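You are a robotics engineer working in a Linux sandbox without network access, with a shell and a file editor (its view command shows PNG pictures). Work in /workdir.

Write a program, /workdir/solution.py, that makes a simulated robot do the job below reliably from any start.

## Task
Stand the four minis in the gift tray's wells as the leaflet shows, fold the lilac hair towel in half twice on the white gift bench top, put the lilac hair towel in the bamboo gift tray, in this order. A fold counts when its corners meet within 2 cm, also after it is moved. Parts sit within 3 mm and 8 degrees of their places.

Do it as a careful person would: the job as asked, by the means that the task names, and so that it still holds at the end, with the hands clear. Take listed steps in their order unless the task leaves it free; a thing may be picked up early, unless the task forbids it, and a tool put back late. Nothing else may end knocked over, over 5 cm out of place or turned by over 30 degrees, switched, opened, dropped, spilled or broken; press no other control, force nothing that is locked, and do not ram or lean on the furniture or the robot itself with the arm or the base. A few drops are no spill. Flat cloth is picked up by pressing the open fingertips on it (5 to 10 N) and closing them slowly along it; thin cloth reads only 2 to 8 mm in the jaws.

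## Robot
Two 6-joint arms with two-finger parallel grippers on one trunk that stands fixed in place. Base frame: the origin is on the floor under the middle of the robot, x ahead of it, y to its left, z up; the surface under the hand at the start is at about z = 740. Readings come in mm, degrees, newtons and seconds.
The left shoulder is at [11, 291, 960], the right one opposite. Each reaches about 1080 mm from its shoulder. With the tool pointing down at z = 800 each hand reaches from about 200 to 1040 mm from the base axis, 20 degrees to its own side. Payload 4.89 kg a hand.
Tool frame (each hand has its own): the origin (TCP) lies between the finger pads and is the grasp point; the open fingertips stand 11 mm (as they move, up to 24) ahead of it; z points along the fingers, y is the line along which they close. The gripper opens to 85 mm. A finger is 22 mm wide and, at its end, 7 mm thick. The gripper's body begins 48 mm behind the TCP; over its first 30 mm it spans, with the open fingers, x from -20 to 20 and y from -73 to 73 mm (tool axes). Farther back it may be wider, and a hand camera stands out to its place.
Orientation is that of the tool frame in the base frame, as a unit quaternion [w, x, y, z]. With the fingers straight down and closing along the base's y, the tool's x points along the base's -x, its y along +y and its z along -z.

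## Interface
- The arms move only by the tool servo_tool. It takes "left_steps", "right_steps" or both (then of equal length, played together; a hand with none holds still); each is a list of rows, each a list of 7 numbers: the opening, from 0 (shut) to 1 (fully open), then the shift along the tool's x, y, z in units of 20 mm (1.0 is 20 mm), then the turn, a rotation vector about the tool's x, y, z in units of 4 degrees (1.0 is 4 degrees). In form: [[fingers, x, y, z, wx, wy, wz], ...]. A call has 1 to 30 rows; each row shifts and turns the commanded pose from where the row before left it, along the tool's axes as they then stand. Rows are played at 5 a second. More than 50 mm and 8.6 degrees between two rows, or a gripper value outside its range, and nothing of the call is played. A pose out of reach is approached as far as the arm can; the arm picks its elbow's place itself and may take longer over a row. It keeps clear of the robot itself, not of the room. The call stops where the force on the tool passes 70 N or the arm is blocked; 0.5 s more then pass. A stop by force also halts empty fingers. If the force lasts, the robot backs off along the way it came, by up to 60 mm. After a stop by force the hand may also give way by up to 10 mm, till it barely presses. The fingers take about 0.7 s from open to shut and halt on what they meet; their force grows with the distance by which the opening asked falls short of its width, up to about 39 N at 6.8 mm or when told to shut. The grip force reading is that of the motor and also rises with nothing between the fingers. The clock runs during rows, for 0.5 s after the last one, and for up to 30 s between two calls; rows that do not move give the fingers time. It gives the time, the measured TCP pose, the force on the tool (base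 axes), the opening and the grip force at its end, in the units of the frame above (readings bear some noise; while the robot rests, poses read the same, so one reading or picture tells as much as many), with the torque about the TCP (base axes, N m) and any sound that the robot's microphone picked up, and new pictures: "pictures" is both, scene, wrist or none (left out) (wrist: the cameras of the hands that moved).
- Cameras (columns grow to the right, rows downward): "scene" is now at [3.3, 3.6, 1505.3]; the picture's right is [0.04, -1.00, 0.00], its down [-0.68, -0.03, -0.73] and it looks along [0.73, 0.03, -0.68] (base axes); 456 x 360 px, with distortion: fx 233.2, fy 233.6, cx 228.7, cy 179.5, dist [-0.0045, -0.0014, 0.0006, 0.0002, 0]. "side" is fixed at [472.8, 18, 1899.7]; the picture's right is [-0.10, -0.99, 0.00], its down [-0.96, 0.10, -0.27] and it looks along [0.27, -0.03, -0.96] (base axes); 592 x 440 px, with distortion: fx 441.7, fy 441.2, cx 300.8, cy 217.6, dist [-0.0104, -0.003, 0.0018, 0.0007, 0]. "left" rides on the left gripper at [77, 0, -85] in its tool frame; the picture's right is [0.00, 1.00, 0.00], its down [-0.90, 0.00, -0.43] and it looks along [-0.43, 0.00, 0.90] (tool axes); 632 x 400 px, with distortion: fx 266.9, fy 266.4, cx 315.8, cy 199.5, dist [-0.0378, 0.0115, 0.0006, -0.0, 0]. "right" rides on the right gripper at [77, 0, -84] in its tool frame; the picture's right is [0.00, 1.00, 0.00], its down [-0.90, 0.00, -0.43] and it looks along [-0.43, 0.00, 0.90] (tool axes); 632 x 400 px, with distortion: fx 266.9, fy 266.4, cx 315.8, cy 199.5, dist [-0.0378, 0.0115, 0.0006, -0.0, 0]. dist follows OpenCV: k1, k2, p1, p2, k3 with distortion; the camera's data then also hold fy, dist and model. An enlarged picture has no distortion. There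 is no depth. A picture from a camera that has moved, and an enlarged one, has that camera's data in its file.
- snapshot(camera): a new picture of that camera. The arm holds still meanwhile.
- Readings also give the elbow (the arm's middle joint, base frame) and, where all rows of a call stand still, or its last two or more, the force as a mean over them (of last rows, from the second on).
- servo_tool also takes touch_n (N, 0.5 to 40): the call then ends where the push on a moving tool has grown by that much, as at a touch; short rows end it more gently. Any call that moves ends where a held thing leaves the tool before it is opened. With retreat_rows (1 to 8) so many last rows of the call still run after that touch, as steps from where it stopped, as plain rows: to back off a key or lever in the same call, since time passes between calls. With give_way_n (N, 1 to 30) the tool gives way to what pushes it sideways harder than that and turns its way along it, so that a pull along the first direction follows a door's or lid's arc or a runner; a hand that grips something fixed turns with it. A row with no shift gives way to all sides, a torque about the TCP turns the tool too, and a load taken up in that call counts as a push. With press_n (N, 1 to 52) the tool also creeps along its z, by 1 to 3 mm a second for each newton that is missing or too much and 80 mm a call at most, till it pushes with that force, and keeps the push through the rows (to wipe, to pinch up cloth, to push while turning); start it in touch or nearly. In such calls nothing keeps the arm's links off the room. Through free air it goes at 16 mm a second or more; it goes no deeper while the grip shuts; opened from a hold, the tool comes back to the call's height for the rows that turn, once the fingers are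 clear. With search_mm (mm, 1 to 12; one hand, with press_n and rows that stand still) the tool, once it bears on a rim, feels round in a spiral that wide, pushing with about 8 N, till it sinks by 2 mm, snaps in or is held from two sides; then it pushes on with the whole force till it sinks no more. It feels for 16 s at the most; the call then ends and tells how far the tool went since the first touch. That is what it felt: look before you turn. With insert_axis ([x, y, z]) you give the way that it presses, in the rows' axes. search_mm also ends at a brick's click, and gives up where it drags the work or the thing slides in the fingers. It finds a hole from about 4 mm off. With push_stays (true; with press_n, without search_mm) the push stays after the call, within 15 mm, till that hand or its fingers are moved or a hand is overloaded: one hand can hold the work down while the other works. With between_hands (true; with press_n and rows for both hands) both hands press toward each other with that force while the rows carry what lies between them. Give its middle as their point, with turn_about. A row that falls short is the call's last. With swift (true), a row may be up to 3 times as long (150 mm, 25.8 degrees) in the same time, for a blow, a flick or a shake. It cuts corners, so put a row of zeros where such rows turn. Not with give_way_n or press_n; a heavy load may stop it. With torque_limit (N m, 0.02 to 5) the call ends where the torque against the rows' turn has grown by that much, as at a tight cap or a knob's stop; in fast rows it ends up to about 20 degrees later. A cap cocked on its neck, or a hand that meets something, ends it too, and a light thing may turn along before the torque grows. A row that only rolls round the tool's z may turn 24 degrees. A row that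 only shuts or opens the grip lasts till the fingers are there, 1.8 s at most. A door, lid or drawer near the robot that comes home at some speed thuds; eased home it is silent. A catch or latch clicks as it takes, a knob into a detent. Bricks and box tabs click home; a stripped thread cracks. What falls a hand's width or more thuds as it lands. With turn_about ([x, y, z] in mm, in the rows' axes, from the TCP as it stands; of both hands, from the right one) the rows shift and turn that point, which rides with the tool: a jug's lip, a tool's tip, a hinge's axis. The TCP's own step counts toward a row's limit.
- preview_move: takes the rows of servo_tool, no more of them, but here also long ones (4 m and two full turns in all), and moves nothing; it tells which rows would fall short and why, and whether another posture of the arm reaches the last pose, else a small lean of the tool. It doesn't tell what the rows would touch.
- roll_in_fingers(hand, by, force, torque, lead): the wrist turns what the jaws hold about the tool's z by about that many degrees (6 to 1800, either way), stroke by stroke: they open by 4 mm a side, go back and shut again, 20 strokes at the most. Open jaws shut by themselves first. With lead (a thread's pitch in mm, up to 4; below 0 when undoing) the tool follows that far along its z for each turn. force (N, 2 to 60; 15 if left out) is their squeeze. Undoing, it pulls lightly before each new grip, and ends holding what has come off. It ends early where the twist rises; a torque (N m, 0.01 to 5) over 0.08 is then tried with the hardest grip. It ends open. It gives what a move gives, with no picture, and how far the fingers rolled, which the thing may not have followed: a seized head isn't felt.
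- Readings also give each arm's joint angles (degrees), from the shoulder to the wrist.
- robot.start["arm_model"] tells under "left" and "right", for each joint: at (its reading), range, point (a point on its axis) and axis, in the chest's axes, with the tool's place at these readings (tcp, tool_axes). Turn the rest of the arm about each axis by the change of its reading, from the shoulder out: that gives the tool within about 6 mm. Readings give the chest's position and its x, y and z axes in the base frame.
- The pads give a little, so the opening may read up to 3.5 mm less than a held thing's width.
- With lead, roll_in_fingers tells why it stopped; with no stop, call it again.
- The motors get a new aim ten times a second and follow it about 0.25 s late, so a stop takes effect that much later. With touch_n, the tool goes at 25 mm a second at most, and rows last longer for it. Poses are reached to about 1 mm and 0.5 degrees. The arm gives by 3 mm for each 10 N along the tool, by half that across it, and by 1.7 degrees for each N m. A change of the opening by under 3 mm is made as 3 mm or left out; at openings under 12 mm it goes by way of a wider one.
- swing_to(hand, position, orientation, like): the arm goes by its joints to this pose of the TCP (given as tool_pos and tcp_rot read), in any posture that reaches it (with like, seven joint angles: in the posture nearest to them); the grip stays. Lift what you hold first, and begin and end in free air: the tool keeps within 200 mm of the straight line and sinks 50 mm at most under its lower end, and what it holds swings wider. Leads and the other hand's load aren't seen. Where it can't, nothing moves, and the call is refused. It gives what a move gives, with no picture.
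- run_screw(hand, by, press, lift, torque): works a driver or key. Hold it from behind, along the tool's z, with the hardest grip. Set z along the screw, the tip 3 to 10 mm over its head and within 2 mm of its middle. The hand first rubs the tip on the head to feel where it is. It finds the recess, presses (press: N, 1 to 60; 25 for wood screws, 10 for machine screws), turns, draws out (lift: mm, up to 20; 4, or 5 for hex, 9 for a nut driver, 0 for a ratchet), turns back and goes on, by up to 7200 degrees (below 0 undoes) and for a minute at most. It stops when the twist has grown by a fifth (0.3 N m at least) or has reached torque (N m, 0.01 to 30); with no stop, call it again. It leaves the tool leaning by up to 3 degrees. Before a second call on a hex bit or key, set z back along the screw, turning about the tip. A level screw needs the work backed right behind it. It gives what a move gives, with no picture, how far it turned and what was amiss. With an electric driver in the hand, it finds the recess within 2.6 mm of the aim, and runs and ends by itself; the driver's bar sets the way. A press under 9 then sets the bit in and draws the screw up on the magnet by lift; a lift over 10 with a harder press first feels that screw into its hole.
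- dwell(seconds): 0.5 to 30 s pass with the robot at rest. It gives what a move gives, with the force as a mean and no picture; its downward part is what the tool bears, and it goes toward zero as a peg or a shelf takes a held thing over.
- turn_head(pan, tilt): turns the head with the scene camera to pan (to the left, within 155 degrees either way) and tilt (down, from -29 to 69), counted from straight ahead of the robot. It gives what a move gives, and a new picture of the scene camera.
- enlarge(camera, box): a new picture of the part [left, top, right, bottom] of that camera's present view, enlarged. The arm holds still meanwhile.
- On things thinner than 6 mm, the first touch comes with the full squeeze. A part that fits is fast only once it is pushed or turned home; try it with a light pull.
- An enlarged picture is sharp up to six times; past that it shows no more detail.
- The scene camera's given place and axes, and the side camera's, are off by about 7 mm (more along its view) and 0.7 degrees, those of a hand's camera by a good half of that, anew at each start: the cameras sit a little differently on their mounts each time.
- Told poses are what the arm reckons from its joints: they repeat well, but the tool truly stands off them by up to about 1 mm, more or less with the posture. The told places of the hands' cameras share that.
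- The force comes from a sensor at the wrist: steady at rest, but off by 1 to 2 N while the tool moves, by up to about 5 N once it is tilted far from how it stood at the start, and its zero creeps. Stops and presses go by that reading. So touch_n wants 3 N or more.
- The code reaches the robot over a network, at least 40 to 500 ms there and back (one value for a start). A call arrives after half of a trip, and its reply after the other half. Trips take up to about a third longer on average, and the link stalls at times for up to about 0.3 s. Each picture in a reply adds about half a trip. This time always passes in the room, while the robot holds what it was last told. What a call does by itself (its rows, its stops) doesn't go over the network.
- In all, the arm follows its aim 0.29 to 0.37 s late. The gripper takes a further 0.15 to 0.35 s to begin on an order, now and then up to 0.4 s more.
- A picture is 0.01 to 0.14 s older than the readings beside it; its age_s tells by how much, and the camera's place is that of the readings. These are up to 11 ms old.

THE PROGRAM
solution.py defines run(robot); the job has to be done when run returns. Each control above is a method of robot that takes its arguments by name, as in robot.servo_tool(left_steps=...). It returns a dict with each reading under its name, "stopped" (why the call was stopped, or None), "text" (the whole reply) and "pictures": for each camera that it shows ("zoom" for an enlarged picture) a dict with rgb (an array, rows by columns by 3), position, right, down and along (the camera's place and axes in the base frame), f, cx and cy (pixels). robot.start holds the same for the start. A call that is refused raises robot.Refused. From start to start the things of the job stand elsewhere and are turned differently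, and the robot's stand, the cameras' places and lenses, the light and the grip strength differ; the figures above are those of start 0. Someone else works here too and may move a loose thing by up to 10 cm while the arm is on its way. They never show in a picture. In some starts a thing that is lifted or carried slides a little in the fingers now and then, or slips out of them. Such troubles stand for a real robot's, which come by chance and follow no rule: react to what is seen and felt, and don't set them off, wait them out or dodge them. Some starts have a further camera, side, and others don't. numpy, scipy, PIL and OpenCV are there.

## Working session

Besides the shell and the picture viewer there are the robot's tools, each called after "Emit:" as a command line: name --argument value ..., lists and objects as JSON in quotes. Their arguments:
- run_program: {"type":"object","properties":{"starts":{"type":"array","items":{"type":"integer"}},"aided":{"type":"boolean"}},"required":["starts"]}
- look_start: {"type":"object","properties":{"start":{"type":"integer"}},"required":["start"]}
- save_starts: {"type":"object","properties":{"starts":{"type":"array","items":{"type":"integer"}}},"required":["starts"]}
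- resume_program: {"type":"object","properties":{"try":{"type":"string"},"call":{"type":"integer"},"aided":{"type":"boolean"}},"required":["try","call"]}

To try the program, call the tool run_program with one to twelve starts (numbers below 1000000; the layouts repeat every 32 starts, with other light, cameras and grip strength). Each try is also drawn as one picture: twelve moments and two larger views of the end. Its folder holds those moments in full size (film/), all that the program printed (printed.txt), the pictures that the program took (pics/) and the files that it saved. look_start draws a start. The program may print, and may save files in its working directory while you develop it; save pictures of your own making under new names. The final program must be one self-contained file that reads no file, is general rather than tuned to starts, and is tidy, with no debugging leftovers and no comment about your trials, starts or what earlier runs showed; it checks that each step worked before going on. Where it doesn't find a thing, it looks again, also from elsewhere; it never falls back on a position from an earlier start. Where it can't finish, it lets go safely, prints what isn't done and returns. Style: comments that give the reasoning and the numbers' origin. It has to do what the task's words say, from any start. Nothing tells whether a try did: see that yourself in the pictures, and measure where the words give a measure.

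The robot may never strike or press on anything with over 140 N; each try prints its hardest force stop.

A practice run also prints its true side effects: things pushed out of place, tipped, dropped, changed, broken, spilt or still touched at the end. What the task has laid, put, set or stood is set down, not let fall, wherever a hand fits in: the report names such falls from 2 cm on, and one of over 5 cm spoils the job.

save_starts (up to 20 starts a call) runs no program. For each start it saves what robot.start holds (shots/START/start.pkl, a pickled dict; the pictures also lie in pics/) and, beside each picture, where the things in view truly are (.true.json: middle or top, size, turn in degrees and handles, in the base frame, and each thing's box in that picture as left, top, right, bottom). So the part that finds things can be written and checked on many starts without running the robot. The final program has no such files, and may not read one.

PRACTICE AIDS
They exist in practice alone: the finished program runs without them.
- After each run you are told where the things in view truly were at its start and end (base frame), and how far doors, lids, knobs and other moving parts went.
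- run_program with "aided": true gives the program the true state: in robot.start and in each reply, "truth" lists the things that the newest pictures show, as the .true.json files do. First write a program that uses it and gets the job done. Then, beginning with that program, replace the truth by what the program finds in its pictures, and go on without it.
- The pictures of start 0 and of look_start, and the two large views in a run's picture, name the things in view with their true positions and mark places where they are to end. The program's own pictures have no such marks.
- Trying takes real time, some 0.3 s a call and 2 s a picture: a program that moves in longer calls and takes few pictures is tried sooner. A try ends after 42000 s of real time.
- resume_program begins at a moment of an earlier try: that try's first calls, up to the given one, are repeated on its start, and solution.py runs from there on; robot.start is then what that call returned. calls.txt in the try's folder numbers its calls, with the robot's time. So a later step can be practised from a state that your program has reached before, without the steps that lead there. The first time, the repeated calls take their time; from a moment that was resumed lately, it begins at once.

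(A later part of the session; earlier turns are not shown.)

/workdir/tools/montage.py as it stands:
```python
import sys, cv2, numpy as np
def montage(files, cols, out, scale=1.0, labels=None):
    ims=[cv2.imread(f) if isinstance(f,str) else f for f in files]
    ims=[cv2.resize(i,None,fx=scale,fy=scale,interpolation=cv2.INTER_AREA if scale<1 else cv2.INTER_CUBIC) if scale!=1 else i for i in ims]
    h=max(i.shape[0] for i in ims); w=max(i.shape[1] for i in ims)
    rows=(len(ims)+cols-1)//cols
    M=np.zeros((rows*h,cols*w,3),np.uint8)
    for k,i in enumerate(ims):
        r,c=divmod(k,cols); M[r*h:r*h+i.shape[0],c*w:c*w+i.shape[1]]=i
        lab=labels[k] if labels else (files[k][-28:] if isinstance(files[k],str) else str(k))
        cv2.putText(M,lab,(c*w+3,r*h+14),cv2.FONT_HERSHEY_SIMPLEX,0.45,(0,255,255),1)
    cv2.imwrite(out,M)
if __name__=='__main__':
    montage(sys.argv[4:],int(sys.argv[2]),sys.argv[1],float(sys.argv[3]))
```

View /workdir/scratch/m.png

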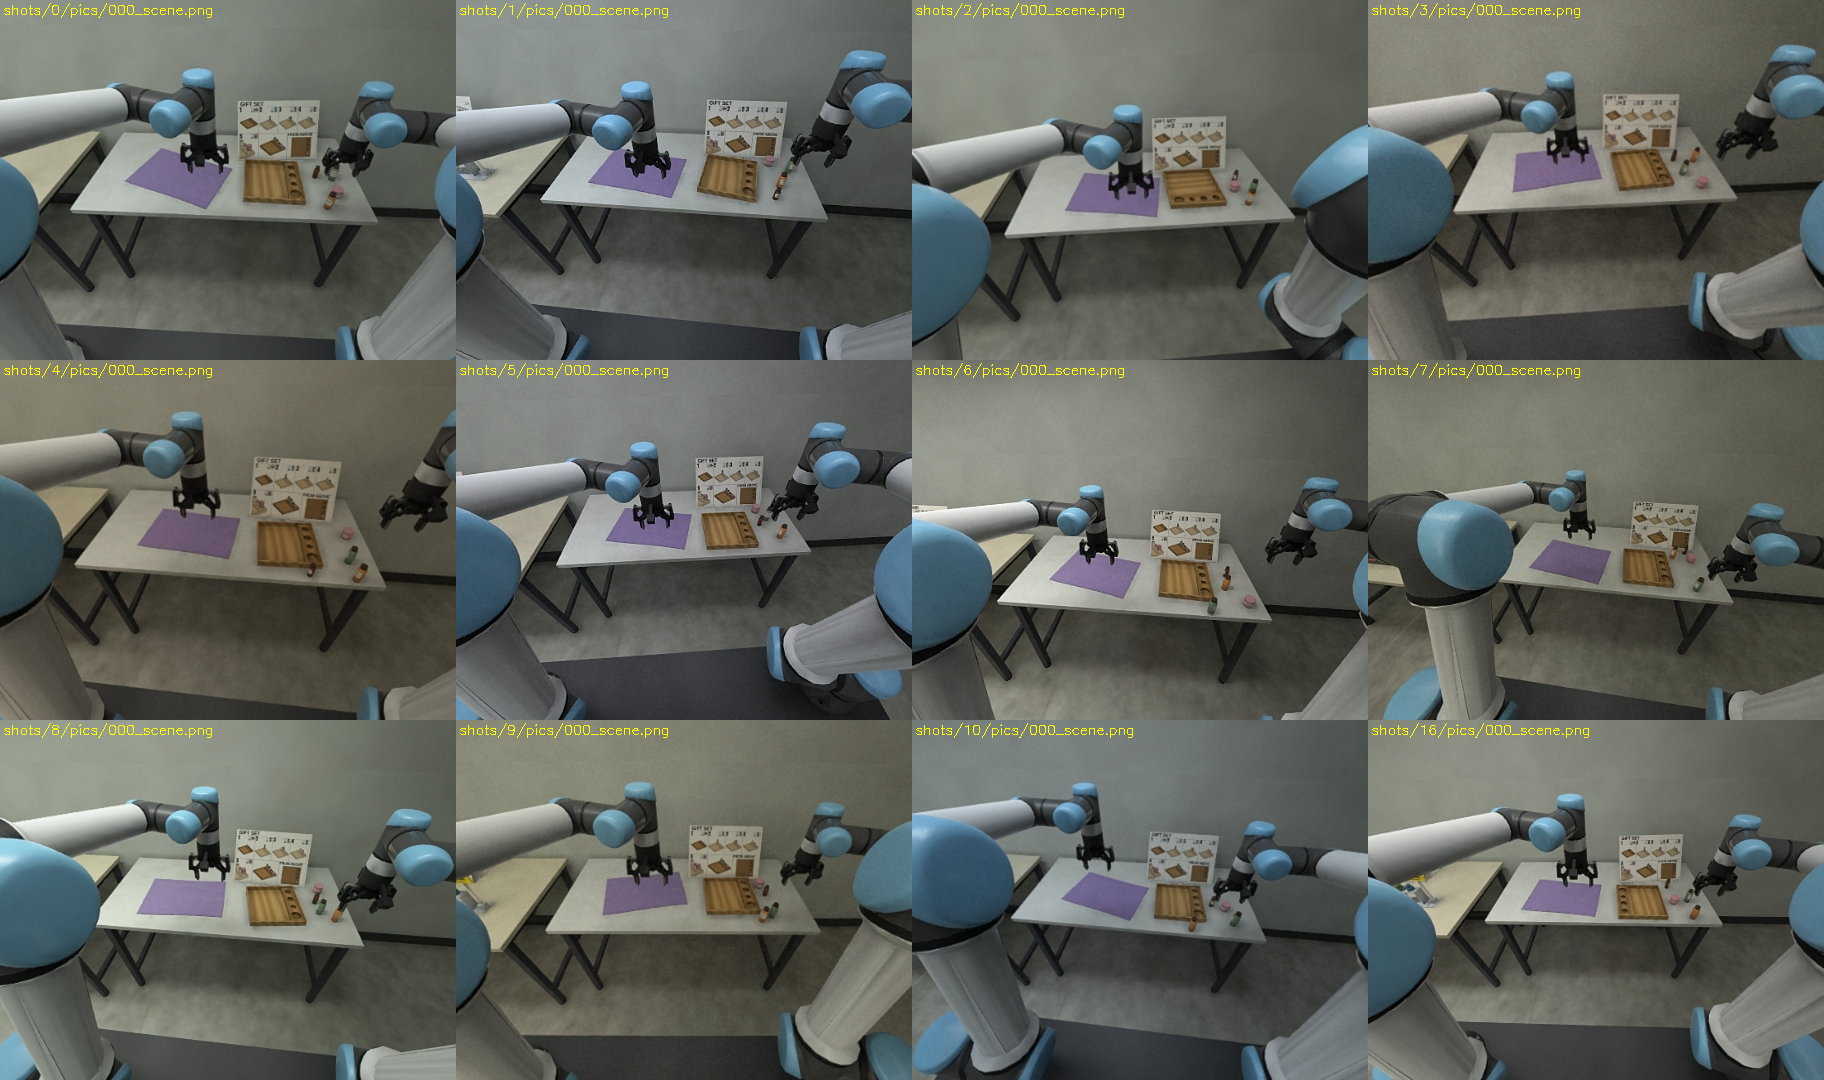

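```bash
cd /workdir && cat > solution.py <<'EOF'
import numpy as np, cv2
def proj(p, X):
    d=np.asarray(X,float)-p['position']
    return np.array([p['cx']+p['f']*d@p['right']/(d@p['along']), p['cy']+p.get('fy',p['f'])*d@p['down']/(d@p['along'])])
def run(robot):
    s=robot.start
    print(s['truth'])
    tr=[t for t in s['truth']['things'] if t['name']=='bamboo gift tray' and 'centre' in t][0] if isinstance(s['truth'],dict) and 'things' in s['truth'] else [t for t in s['truth'] if t['name']=='bamboo gift tray' and 'centre' in t][0]
    c=np.array(tr['centre'])
    for cam in ('scene','side'):
        p=s['pictures'][cam]
        for X,w in ((c+[260,-30,110],260),(c+[0,-100,0],260)):
            u=proj(p,X); r=w*p['f']/((X-p['position'])@p['along'])
            z=robot.enlarge(camera=cam, box=[int(u[0]-r),int(u[1]-r*.8),int(u[0]+r),int(u[1]+r*.8)])
            print({k:(v if k!='rgb' else v.shape) for k,v in z['pictures']['zoom'].items()}, z['text'][:200])
EOF
```

```text
(no output)
```

Emit:
run_program --starts '[0]' --aided true

```text
start 0: the program ran to its end; ended at 2 s after 4 calls; force stops 0; side effects: none; picture: runs/002_start0/film.png
truly, at the start (base frame, mm): bamboo gift tray middle [812.0, -181.0, 756.0], turned -92.0 degrees; green mini shampoo bottle middle [849.0, -475.0, 784.0], turned -121.0 degrees; orange mini conditioner bottle middle [667.0, -407.0, 784.0], turned -168.0 degrees; brown mini hair oil bottle middle [861.0, -395.0, 774.0], turned 31.0 degrees; pink mini hair mask jar middle [740.0, -463.0, 763.0], turned -19.0 degrees; lilac hair towel middle [841.0, 268.0, 743.0], its own corners [[627.0, 117.0, 743.0], [899.0, 12.0, 743.0], [1058.0, 420.0, 743.0], [779.0, 526.0, 745.0]], 99% lying open; white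 gift bench top top [910.0, 50.0, 740.0], turned -90.0 degrees; bamboo gift tray top [813.0, -149.0, 746.0], turned -92.0 degrees
truly, at the end (base frame, mm): bamboo gift tray middle [812.0, -181.0, 756.0], turned -92.0 degrees; green mini shampoo bottle middle [849.0, -475.0, 784.0], turned -121.0 degrees; orange mini conditioner bottle middle [667.0, -407.0, 784.0], turned -168.0 degrees; brown mini hair oil bottle middle [861.0, -395.0, 774.0], turned 31.0 degrees; pink mini hair mask jar middle [740.0, -463.0, 763.0], turned -19.0 degrees; lilac hair towel middle [841.0, 268.0, 743.0], its own corners [[627.0, 117.0, 743.0], [899.0, 12.0, 743.0], [1058.0, 420.0, 743.0], [779.0, 526.0, 745.0]], 99% lying open; white gift bench top top [910.0, 50.0, 740.0], turned -90.0 degrees; bamboo gift tray top [813.0, -149.0, 746.0], turned -92.0 degrees
[{'name': 'bamboo gift tray', 'centre': [812.0, -181.0, 756.0], 'size': [270.0, 270.0, 32.0], 'yaw': -92.0, 'tilt': 0, 'foot_top_z': [740.0, 772.0]}, {'name': 'green mini shampoo bottle', 'centre': [849.0, -475.0, 784.0], 'size': [34.0, 34.0, 89.0], 'yaw': -121.0, 'tilt': 0, 'foot_top_z': [740.0, 829.0]}, {'name': 'orange mini conditioner bottle', 'centre': [667.0, -407.0, 784.0], 'size': [34.0, 34.0, 89.0], 'yaw': -168.0, 'tilt': 0, 'foot_top_z': [740.0, 829.0]}, {'name': 'brown mini hair oil bottle', 'centre': [861.0, -395.0, 774.0], 'size': [26.0, 26.0, 69.0], 'yaw': 31.0, 'tilt': 0, 'foot_top_z': [740.0, 809.0]}, {'name': 'pink mini hair mask jar', 'centre': [740.0, -463.0, 763.0], 'size': [48.0, 48.0, 46.0], 'yaw': -19.0, 'tilt': 0, 'foot_top_z': [740.0, 786.0]}, {'name': 'lilac hair towel', 'centre': [841.0, 268.0, 743.0], 'corners': [[899.0, 12.0, 743.0], [1058.0, 420.0, 743.0], [779.0, 526.0, 745.0], [627.0, 117.0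, 743.0]], 'top_z': 752.0, 'own_corners': [[627.0, 117.0, 743.0], [899.0, 12.0, 743.0], [1058.0, 420.0, 743.0], [779.0, 526.0, 745.0]], 'lies_open': 0.99}, {'name': 'white gift bench top', 'top': [910.0, 50.0, 740.0], 'size': [1280.0, 600.0], 'yaw': -90.0}, {'name': 'bamboo gift tray', 'top': [813.0, -149.0, 746.0], 'size': [193.0, 256.0], 'yaw': -92.0}]
{'position': array([   3.3,    3.6, 1505.3]), 'right': array([ 0.0403, -0.9992,  0.    ]), 'down': array([-0.684 , -0.0276, -0.729 ]), 'along': array([ 0.7284,  0.0294, -0.6845]), 'f': 1047.6, 'cx': 6.1, 'cy': 406.8, 'age_s': 0.025, 'rgb': (360, 456, 3)} 4.49 times; it has an f, cx and cy of its own
{'position': array([   3.3,    3.6, 1505.3]), 'right': array([ 0.0403, -0.9992,  0.    ]), 'down': array([-0.6839, -0.0276, -0.729 ]), 'along': array([ 0.7284,  0.0294, -0.6845]), 'f': 942.3, 'cx': -42.4, 'cy': 179.9, 'age_s': 0.016, 'rgb': (360, 456, 3)} 4.04 times; it has an f, cx and cy of its own
{'position': array([ 472.8,   18. , 1899.7]), 'right': array([-0.1033, -0.9947,  0.    ]), 'down': array([-0.9577,  0.0995, -0.27  ]), 'along': array([ 0.2686, -0.0279, -0.9629]), 'f': 1230.0, 'cx': 120.6, 'cy': 559.9, 'age_s': 0.031, 'rgb': (444, 592, 3)} 2.78 times; it has an f, cx and cy of its own
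{'position': array([ 472.8,   18. , 1899.7]), 'right': array([-0.1033, -0.9947,  0.    ]), 'down': array([-0.9577,  0.0995, -0.27  ]), 'along': array([ 0.2686, -0.0279, -0.9629]), 'f': 1277.2, 'cx': 18.6, 'cy': 272.1, 'age_s': 0.022, 'rgb': (444, 592, 3)} 2.89 times; it has an f, cx and cy of its own
```

```bash
cd /workdir; ls -R runs/002_start0 | head -50; cat runs/002_start0/calls.txt; python3 tools/montage.py scratch/m.png 2 1.5 runs/002_start0/pics/*zoom*.png
```

```text
runs/002_start0:
calls.txt
film
film.png
pics
printed.txt
solution.py

runs/002_start0/film:
00_0s.png
01_0s.png
02_0s.png
03_0s.png
04_0s.png
05_0s.png
06_2s.png
07_2s.png
08_2s.png
09_2s.png
10_2s.png
11_2s.png

runs/002_start0/pics:
000_left.json
000_left.png
000_right.json
000_right.png
000_scene.json
000_scene.png
000_side.json
000_side.png
001_zoom.json
001_zoom.png
002_zoom.json
002_zoom.png
003_zoom.json
003_zoom.png
004_zoom.json
004_zoom.png
1 0.2 s enlarge
2 0.6 s enlarge
3 0.9 s enlarge
4 1.3 s enlarge
```

View /workdir/scratch/m.png

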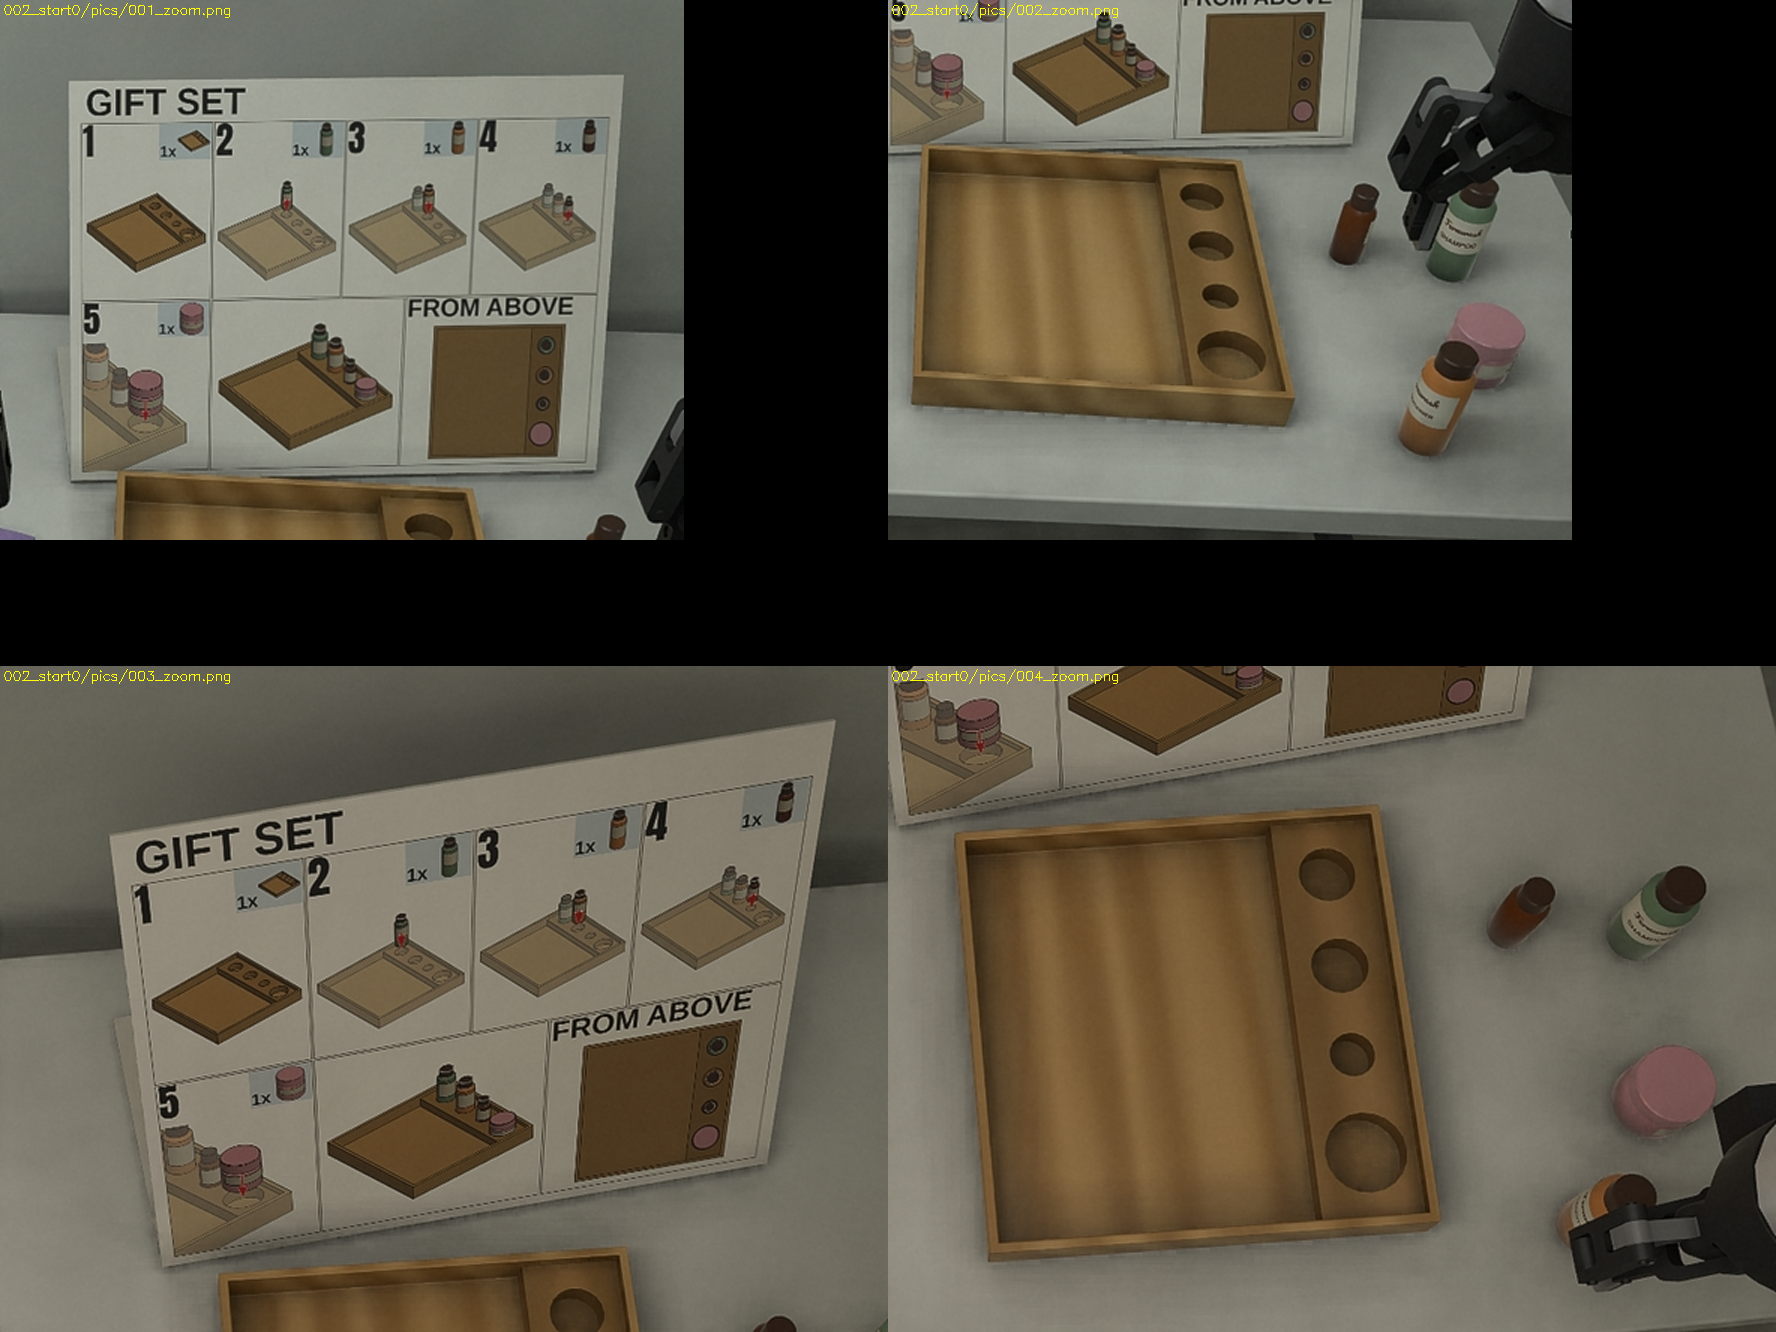

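```bash
cd /workdir && mkdir -p dev && cat > dev/base.py <<'EOF'
import numpy as np, cv2, time, pickle
from scipy.spatial.transform import Rotation as Rot
HANDS=('left','right')
UP=np.array([0,0,1.])
def unit(v):
    v=np.asarray(v,float); return v/np.linalg.norm(v)
def rz(deg): return Rot.from_euler('z',deg,degrees=True).as_matrix()
DOWN=np.diag([-1.,1.,-1.])
def down(yaw=0., lean=0., toward=0.):
    ax=np.array([np.sin(np.radians(toward)),-np.cos(np.radians(toward)),0])
    return Rot.from_rotvec(ax*np.radians(lean)).as_matrix()@rz(yaw)@DOWN
def proj(p, X):
    d=np.asarray(X,float)-p['position']
    return np.array([p['cx']+p['f']*d@p['right']/(d@p['along']), p['cy']+p.get('fy',p['f'])*d@p['down']/(d@p['along'])])
class Rig:
    def __init__(s, robot):
        s.r=robot; s.last=dict(robot.start); s.open={h:min(85.,robot.start[h+'_width']) if robot.start[h+'_finger_force']<5 else 0. for h in HANDS}
        s.truth={}; s.pics={}; s.note(robot.start)
    def note(s, rep):
        s.last.update({k:v for k,v in rep.items()})
        for t in rep.get('truth') or []:
            s.truth[t['name']+('_top' if 'top' in t else '')]=t
        s.pics.update(rep.get('pictures') or {})
        return rep
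    def pose(s,h):
        q=s.last[h+'_tcp_rot']
        return np.array(s.last[h+'_tool_pos'],float), Rot.from_quat([q[1],q[2],q[3],q[0]]).as_matrix()
    def play(s, paths, **kw):
        """paths: hand -> list of (p,R,open_mm), one a row"""
        n=len(next(iter(paths.values())))
        for i in range(0,n,30):
            args={}
            for h,path in paths.items():
                p,R=s.pose(h); rows=[]
                for (q,Q,o) in path[i:i+30]:
                    rows.append([float(np.clip(o/85.,0,1)),*map(float,R.T@(q-p)/20),*map(float,np.degrees(Rot.from_matrix(R.T@Q).as_rotvec())/4)])
                    p,R=q,Q; s.open[h]=o
                args[h+'_steps']=rows
            rep=s.note(s.r.servo_tool(**args,**kw))
            if rep['stopped']: print('STOPPED',rep['stopped']); break
        return rep
    def move(s, step=45., turn=8., **kw):
        goals={h:kw.pop(h) for h in HANDS if h in kw}
        goals={h:(g if isinstance(g,list) else [g]) for h,g in goals.items()}
        paths={h:[] for h in goals}; cur={h:(*s.pose(h),s.open[h]) for h in goals}
        for k in range(len(next(iter(goals.values())))):
            n=1; seg={}
            for h in goals:
                g=goals[h][k]; p,R,o=cur[h]
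                q=np.asarray(g[0],float); Q=R if len(g)<2 or g[1] is None else g[1]; o2=o if len(g)<3 else g[2]
                w=Rot.from_matrix(R.T@Q).as_rotvec()
                n=max(n,int(np.ceil(np.linalg.norm(q-p)/step)),int(np.ceil(np.degrees(np.linalg.norm(w))/turn)))
                seg[h]=(p,R,q,w,o2); cur[h]=(q,Q,o2)
            for h,(p,R,q,w,o2) in seg.items():
                for i in range(1,n+1):
                    paths[h].append((p+(q-p)*i/n,R@Rot.from_rotvec(w*i/n).as_matrix(),o2))
        return s.play(paths,**kw)
    def fingers(s, seqs, **kw):
        args={h+'_steps':[[o/85.,0,0,0,0,0,0] for o in seq] for h,seq in seqs.items()}
        for h in seqs: s.open[h]=seqs[h][-1]
        rep=s.note(s.r.servo_tool(**args,**kw))
        if rep['stopped']: print('STOPPED',rep['stopped'])
        return rep
    def snap(s,cam): return s.note(s.r.snapshot(camera=cam))['pictures'][cam]
    def zoom(s,cam,X,w):
        if cam not in s.pics or cam in HANDS: s.snap(cam)
        p=s.pics[cam]; X=np.asarray(X,float)
        u=proj(p,X); r=w*p['f']/((X-p['position'])@p['along']); H,W=p['rgb'].shape[:2]
        return s.note(s.r.enlarge(camera=cam, box=[int(max(0,u[0]-r)),int(max(0,u[1]-r*H/W)),int(min(W,u[0]+r)),int(min(H,u[1]+r*H/W))]))['pictures']['zoom']
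    def say(s,tag,hands=HANDS):
        print(tag,'t',s.last['t'],*[f"| {h[0]} {s.last[h+'_tool_pos']} F{s.last[h+'_contact_force']} w{s.last[h+'_width']} g{s.last[h+'_finger_force']}" for h in hands])
    def towel(s):
        t=s.truth['lilac hair towel']; print('  towel',{k:v for k,v in t.items() if k not in('name','corners')}); return np.array(t['own_corners'])
EOF
cat > dev/e1.py <<'EOF'
def run(robot):
    g=Rig(robot); C=g.towel()
    nr,fr,fl,nl=C
    u=unit((fr-nr+fl-nl)*[1,1,0]); v=np.cross(UP,u); yaw=np.degrees(np.arctan2(u[1],u[0]))
    R=down(yaw)
    W=40
    pr=nr+u*15+v*28; pl=nl+u*15-v*28
    pr[2]=pl[2]=775
    g.move(left=(pl+[0,0,150],R,W),right=(pr+[0,-100,180],R,W),pictures='wrist'); g.say('above')
    g.move(left=(pl,R,W),right=(pr,R,W),pictures='wrist'); g.say('low')
    rep=g.fingers({h:[W]*8 for h in HANDS},press_n=7); g.say('pressed'); print(rep['text'])
    rep=g.fingers({h:list(np.linspace(W,0,11)[1:])+[0,0] for h in HANDS},press_n=7,pictures='wrist'); g.say('pinched'); print(rep['text'])
    g.towel()
    g.move(left=(pl+[0,0,40],R),right=(pr+[0,0,40],R),step=15,pictures='wrist'); g.say('lifted')
    g.zoom('scene',C.mean(0),330); g.towel()
    g.move(left=(pl+[0,0,110]+u*100,R),right=(pr+[0,0,110]+u*100,R),step=15,pictures='wrist'); g.say('lifted')
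    g.zoom('scene',C.mean(0),330); g.towel()
EOF
cat dev/base.py dev/e1.py > solution.py
```

```text
(no output)
```

Emit:
run_program --starts '[0]' --aided true

```text
start 0: the program ran to its end; ended at 25 s after 8 calls; force stops 0; side effects: gift towel is still touched; picture: runs/003_start0/film.png
truly, at the start (base frame, mm): bamboo gift tray middle [812.0, -181.0, 756.0], turned -92.0 degrees; green mini shampoo bottle middle [849.0, -475.0, 784.0], turned -121.0 degrees; orange mini conditioner bottle middle [667.0, -407.0, 784.0], turned -168.0 degrees; brown mini hair oil bottle middle [861.0, -395.0, 774.0], turned 31.0 degrees; pink mini hair mask jar middle [740.0, -463.0, 763.0], turned -19.0 degrees; lilac hair towel middle [841.0, 268.0, 743.0], its own corners [[627.0, 117.0, 743.0], [899.0, 12.0, 743.0], [1058.0, 420.0, 743.0], [779.0, 526.0, 745.0]], 99% lying open; white gift bench top top [910.0, 50.0, 740.0], turned -90.0 degrees; bamboo gift tray top [813.0, -149.0, 746.0], turned -92.0 degrees
truly, at the end (base frame, mm): bamboo gift tray middle [812.0, -181.0, 756.0], turned -92.0 degrees; green mini shampoo bottle middle [849.0, -475.0, 784.0], turned -121.0 degrees; orange mini conditioner bottle middle [667.0, -407.0, 784.0], turned -168.0 degrees; brown mini hair oil bottle middle [861.0, -395.0, 774.0], turned 31.0 degrees; pink mini hair mask jar middle [740.0, -463.0, 763.0], turned -19.0 degrees; lilac hair towel middle [864.0, 257.0, 783.0], its own corners [[730.0, 111.0, 841.0], [895.0, 14.0, 743.0], [1045.0, 423.0, 743.0], [862.0, 466.0, 845.0]], 63% lying open; white gift bench top top [910.0, 50.0, 740.0], turned -90.0 degrees; bamboo gift tray top [813.0, -149.0, 746.0], turned -92.0 degrees
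right_tool_pos: [651.9, 136.7, 766.8]
right_tcp_rot: [0.003, 0.18, 0.984, 0.0]
right_contact_force: [-0.9, -0.7, 7.9]
right_mean force: [-0.45, -0.38, 4.07]
right_ft_torque: [0.0, 0.04, 0.01]
right_width: 40.0
right_finger_force: 0.6
right_joint angles: [33.8, 56.7, 0.0, 61.5, 118.5, 90.1, 54.5]
right_elbow: [351.1, -217.1, 1193.0]
left joints allow a turn about the tool's z of: [130.0, -210.0]
right joints allow a turn about the tool's z of: [120.0, -230.0]
chest position: [-0.1, -0.3, 960.1]
chest axes: [[1.0, 0.0, 0.0004], [0.0, 1.0, 0.0002], [-0.0004, -0.0002, 1.0]]
head pan, tilt: [2.3, 43.2]
pinched t 18.5 | l [781.5, 490.2, 766.9] F[-6.1, -13.2, 8.1] w6.5 g17.3 | r [653.2, 141.9, 768.8] F[6.4, 13.4, 7.8] w4.3 g38.4
t: 18.5
left_tool_pos: [781.5, 490.2, 766.9]
left_tcp_rot: [-0.002, 0.186, 0.982, -0.006]
left_contact_force: [-6.1, -13.2, 8.1]
left_mean force: [-4.01, -12.13, 7.28]
left_ft_torque: [-0.36, 0.1, 0.0]
left_width: 6.5
left_finger_force: 17.3
left_joint angles: [-16.4, 46.4, 0.0, 82.1, 127.9, 89.5, -37.9]
left_elbow: [357.0, 500.0, 1253.0]
right_tool_pos: [653.2, 141.9, 768.8]
right_tcp_rot: [0.004, 0.18, 0.984, 0.008]
right_contact_force: [6.4, 13.4, 7.8]
right_mean force: [5.27, 12.15, 6.98]
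right_ft_torque: [0.35, -0.09, 0.02]
right_width: 4.3
right_finger_force: 38.4
right_joint angles: [33.9, 56.8, 0.0, 61.2, 119.0, 89.6, 54.6]
right_elbow: [350.9, -215.9, 1193.3]
left joints allow a turn about the tool's z of: [130.0, -210.0]
right joints allow a turn about the tool's z of: [120.0, -230.0]
chest position: [-0.1, -0.3, 960.1]
chest axes: [[1.0, 0.0001, 0.0004], [-0.0001, 1.0, 0.0002], [-0.0004, -0.0002, 1.0]]
head pan, tilt: [2.3, 43.2]
  towel {'centre': [839.0, 269.0, 743.0], 'top_z': 755.0, 'own_corners': [[634.0, 135.0, 742.0], [899.0, 12.0, 743.0], [1054.0, 422.0, 743.0], [775.0, 509.0, 743.0]], 'lies_open': 0.97}
lifted t 20.5 | l [781.9, 491.0, 810.2] F[-7.0, -19.3, 0.0] w6.8 g18.7 | r [651.3, 139.7, 810.6] F[6.9, 19.4, -0.4] w4.3 g39.0
  towel {'centre': [832.0, 270.0, 754.0], 'top_z': 797.0, 'own_corners': [[634.0, 139.0, 769.0], [894.0, 14.0, 743.0], [1045.0, 423.0, 743.0], [769.0, 503.0, 770.0]], 'lies_open': 0.95}
lifted t 23.9 | l [875.2, 456.4, 885.4] F[-7.9, -20.8, -0.3] w6.8 g19.6 | r [744.6, 104.1, 884.5] F[7.2, 20.6, -0.1] w4.3 g38.8
  towel {'centre': [864.0, 257.0, 783.0], 'top_z': 873.0, 'own_corners': [[730.0, 111.0, 841.0], [895.0, 14.0, 743.0], [1045.0, 423.0, 743.0], [862.0, 466.0, 845.0]], 'lies_open': 0.63}
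```

```bash
cd /workdir; grep -E "^(above|low|pressed)" runs/003_start0/printed.txt; ls runs/003_start0/pics/*.png; python3 tools/montage.py scratch/m.png 3 1 $(ls runs/003_start0/pics/*.png | grep -v 000_ | grep -v right)
```

```text
above t 4.0 | l [783.1, 493.7, 925.1] F[0.0, -0.2, 0.4] w40.3 g0.0 | r [651.3, 37.2, 955.0] F[0.0, 0.2, 0.5] w40.0 g0.1
low t 7.1 | l [783.1, 495.9, 775.6] F[0.4, 0.0, 0.2] w40.3 g0.0 | r [651.9, 136.5, 775.6] F[-0.1, -0.4, 0.8] w40.0 g0.0
pressed t 9.9 | l [783.1, 495.7, 764.9] F[-1.6, -0.2, 6.7] w40.3 g1.0 | r [651.9, 136.7, 766.8] F[-0.9, -0.7, 7.9] w40.0 g0.6
runs/003_start0/pics/000_left.png
runs/003_start0/pics/000_right.png
runs/003_start0/pics/000_scene.png
runs/003_start0/pics/000_side.png
runs/003_start0/pics/001_left.png
runs/003_start0/pics/001_right.png
runs/003_start0/pics/002_left.png
runs/003_start0/pics/002_right.png
runs/003_start0/pics/005_left.png
runs/003_start0/pics/005_right.png
runs/003_start0/pics/007_left.png
runs/003_start0/pics/007_right.png
runs/003_start0/pics/008_zoom.png
runs/003_start0/pics/009_left.png
runs/003_start0/pics/009_right.png
runs/003_start0/pics/011_zoom.png
```

View /workdir/scratch/m.png

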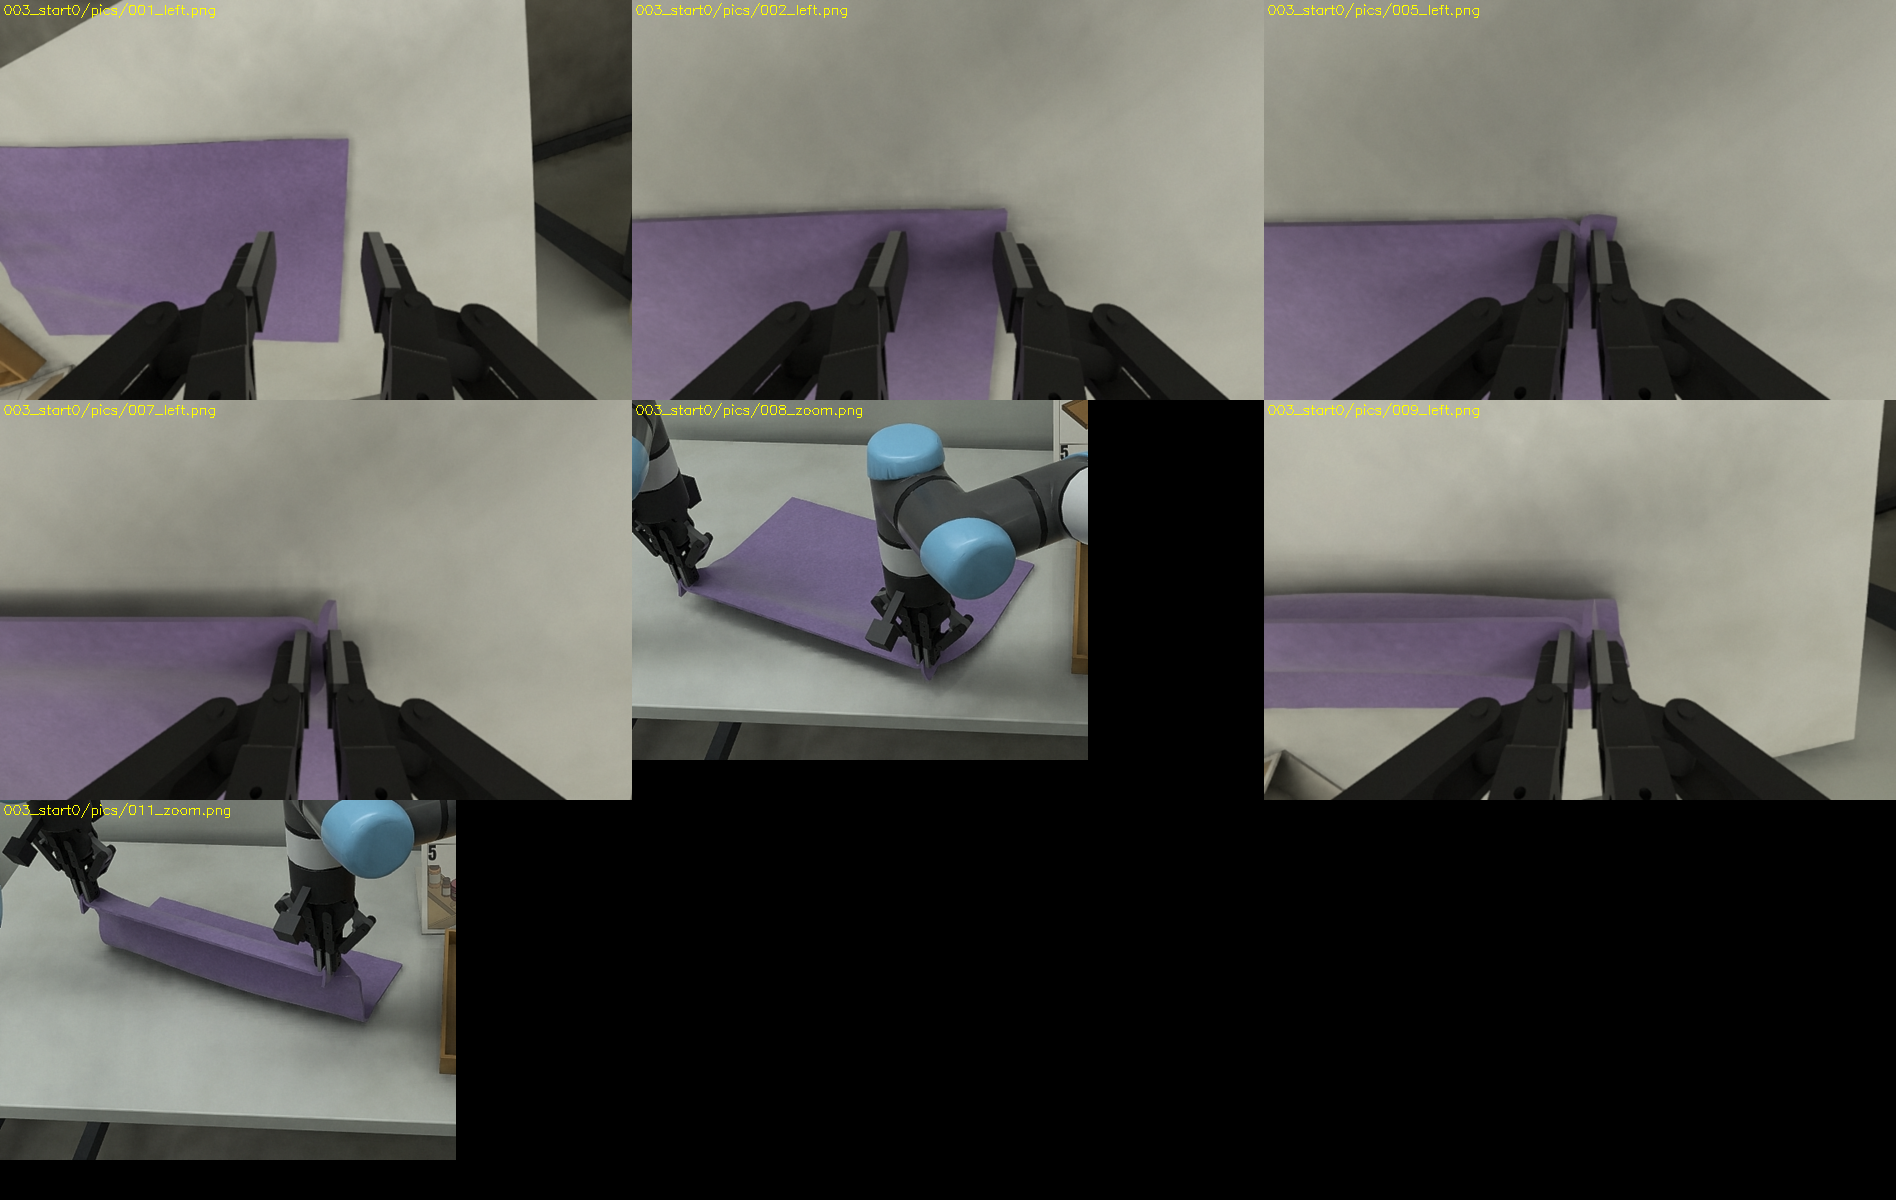

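```bash
cd /workdir && python3 - <<'EOF'
import re
s=open('dev/base.py').read()
s=s.replace("print(tag,'t',s.last['t'],","print(tag,'t',s.last['t'],'real',round(time.time()-T0),")
s=s.replace("HANDS=('left','right')","HANDS=('left','right'); T0=time.time()")
open('dev/base.py','w').write(s)
EOF
cat > dev/e2.py <<'EOF'
def run(robot):
    g=Rig(robot); C=g.towel()
    var={841:0,873:1,845:2,840:3}[int(g.truth['lilac hair towel']['centre'][0])]
    nr,fr,fl,nl=C
    u=unit((fr-nr+fl-nl)*[1,1,0]); v=np.cross(UP,u); yaw=np.degrees(np.arctan2(u[1],u[0]))
    inw={'left':-v,'right':v}; near={'left':nl,'right':nr}
    typ,W,outer=[('P',30,2),('N',30,5),('N',24,-3),('D',36,6)][var]
    print('variant',typ,W,outer)
    R={};P={};E={}
    for h in HANDS:
        sg=1 if h=='left' else -1
        if typ=='P': d=inw[h]; R[h]=down(yaw); base=near[h]+u*11
        elif typ=='N': d=u; R[h]=down(yaw-90*sg); base=near[h]+inw[h]*15
        else: d=unit(u+inw[h]); R[h]=down(yaw+45*sg); base=near[h]
        P[h]=base+d*(outer+W/2); P[h][2]=772; E[h]=d
    g.move(left=[(P['left']+[0,0,150],R['left'],W),(P['left'],)],right=[(P['right']+[0,0,180],R['right'],W),(P['right'],)]); g.say('low')
    g.fingers({h:[W]*5 for h in HANDS},press_n=6); g.say('pressed')
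    n=6
    g.play({h:[(g.pose(h)[0]+E[h]*W/2*min(i,n)/n,g.pose(h)[1],W*(1-min(i,n)/n)) for i in range(1,n+3)] for h in HANDS},press_n=6); g.say('pinched')
    g.zoom('left',g.pose('left')[0]-[0,0,20],60)
    S={h:g.pose(h)[0]*[1,1,0]+[0,0,790]-u*100 for h in HANDS}
    g.move(**{h:[(g.pose(h)[0]+[0,0,20],R[h]),(S[h],)] for h in HANDS},step=25); g.say('dragged')
    g.zoom('left',g.pose('left')[0]-[0,0,20],60)
    C=g.towel(); far={'left':C[2],'right':C[1]}
    span=np.linalg.norm(S['left']-S['right']); mid=(C[1]+C[2])/2; v2=unit((C[2]-C[1])*[1,1,0]); u2=np.cross(v2,UP)
    back={'P':10,'N':W+outer,'D':20}[typ]
    T={h:mid+v2*span/2*(1 if h=='left' else -1)-u2*back for h in HANDS}
    for h in HANDS: T[h][2]=778
    th=np.linspace(0,np.pi,17)[1:]
    g.play({h:[(S[h]+(T[h]-S[h])*(1-np.cos(a))/2+UP*70*np.sin(a),R[h],0) for a in th] for h in HANDS}); g.say('over')
    g.zoom('left',g.pose('left')[0]-[0,0,20],90); g.towel()
    g.fingers({h:[15,30,40] for h in HANDS}); g.say('opened')
    g.zoom('left',g.pose('left')[0]-[0,0,20],90); g.towel()
    g.move(**{h:(T[h]+[0,0,100],) for h in HANDS},step=30); g.say('up')
    g.snap('left'); g.zoom('scene',mid-u*70,300); C=g.towel()
    print('ERR right',(C[0]-C[1])@u2,(C[0]-C[1])@v2,'left',(C[3]-C[2])@u2,(C[3]-C[2])@v2); g.say('end')
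EOF
cat dev/base.py dev/e2.py > solution.py
```

```text
(no output)
```

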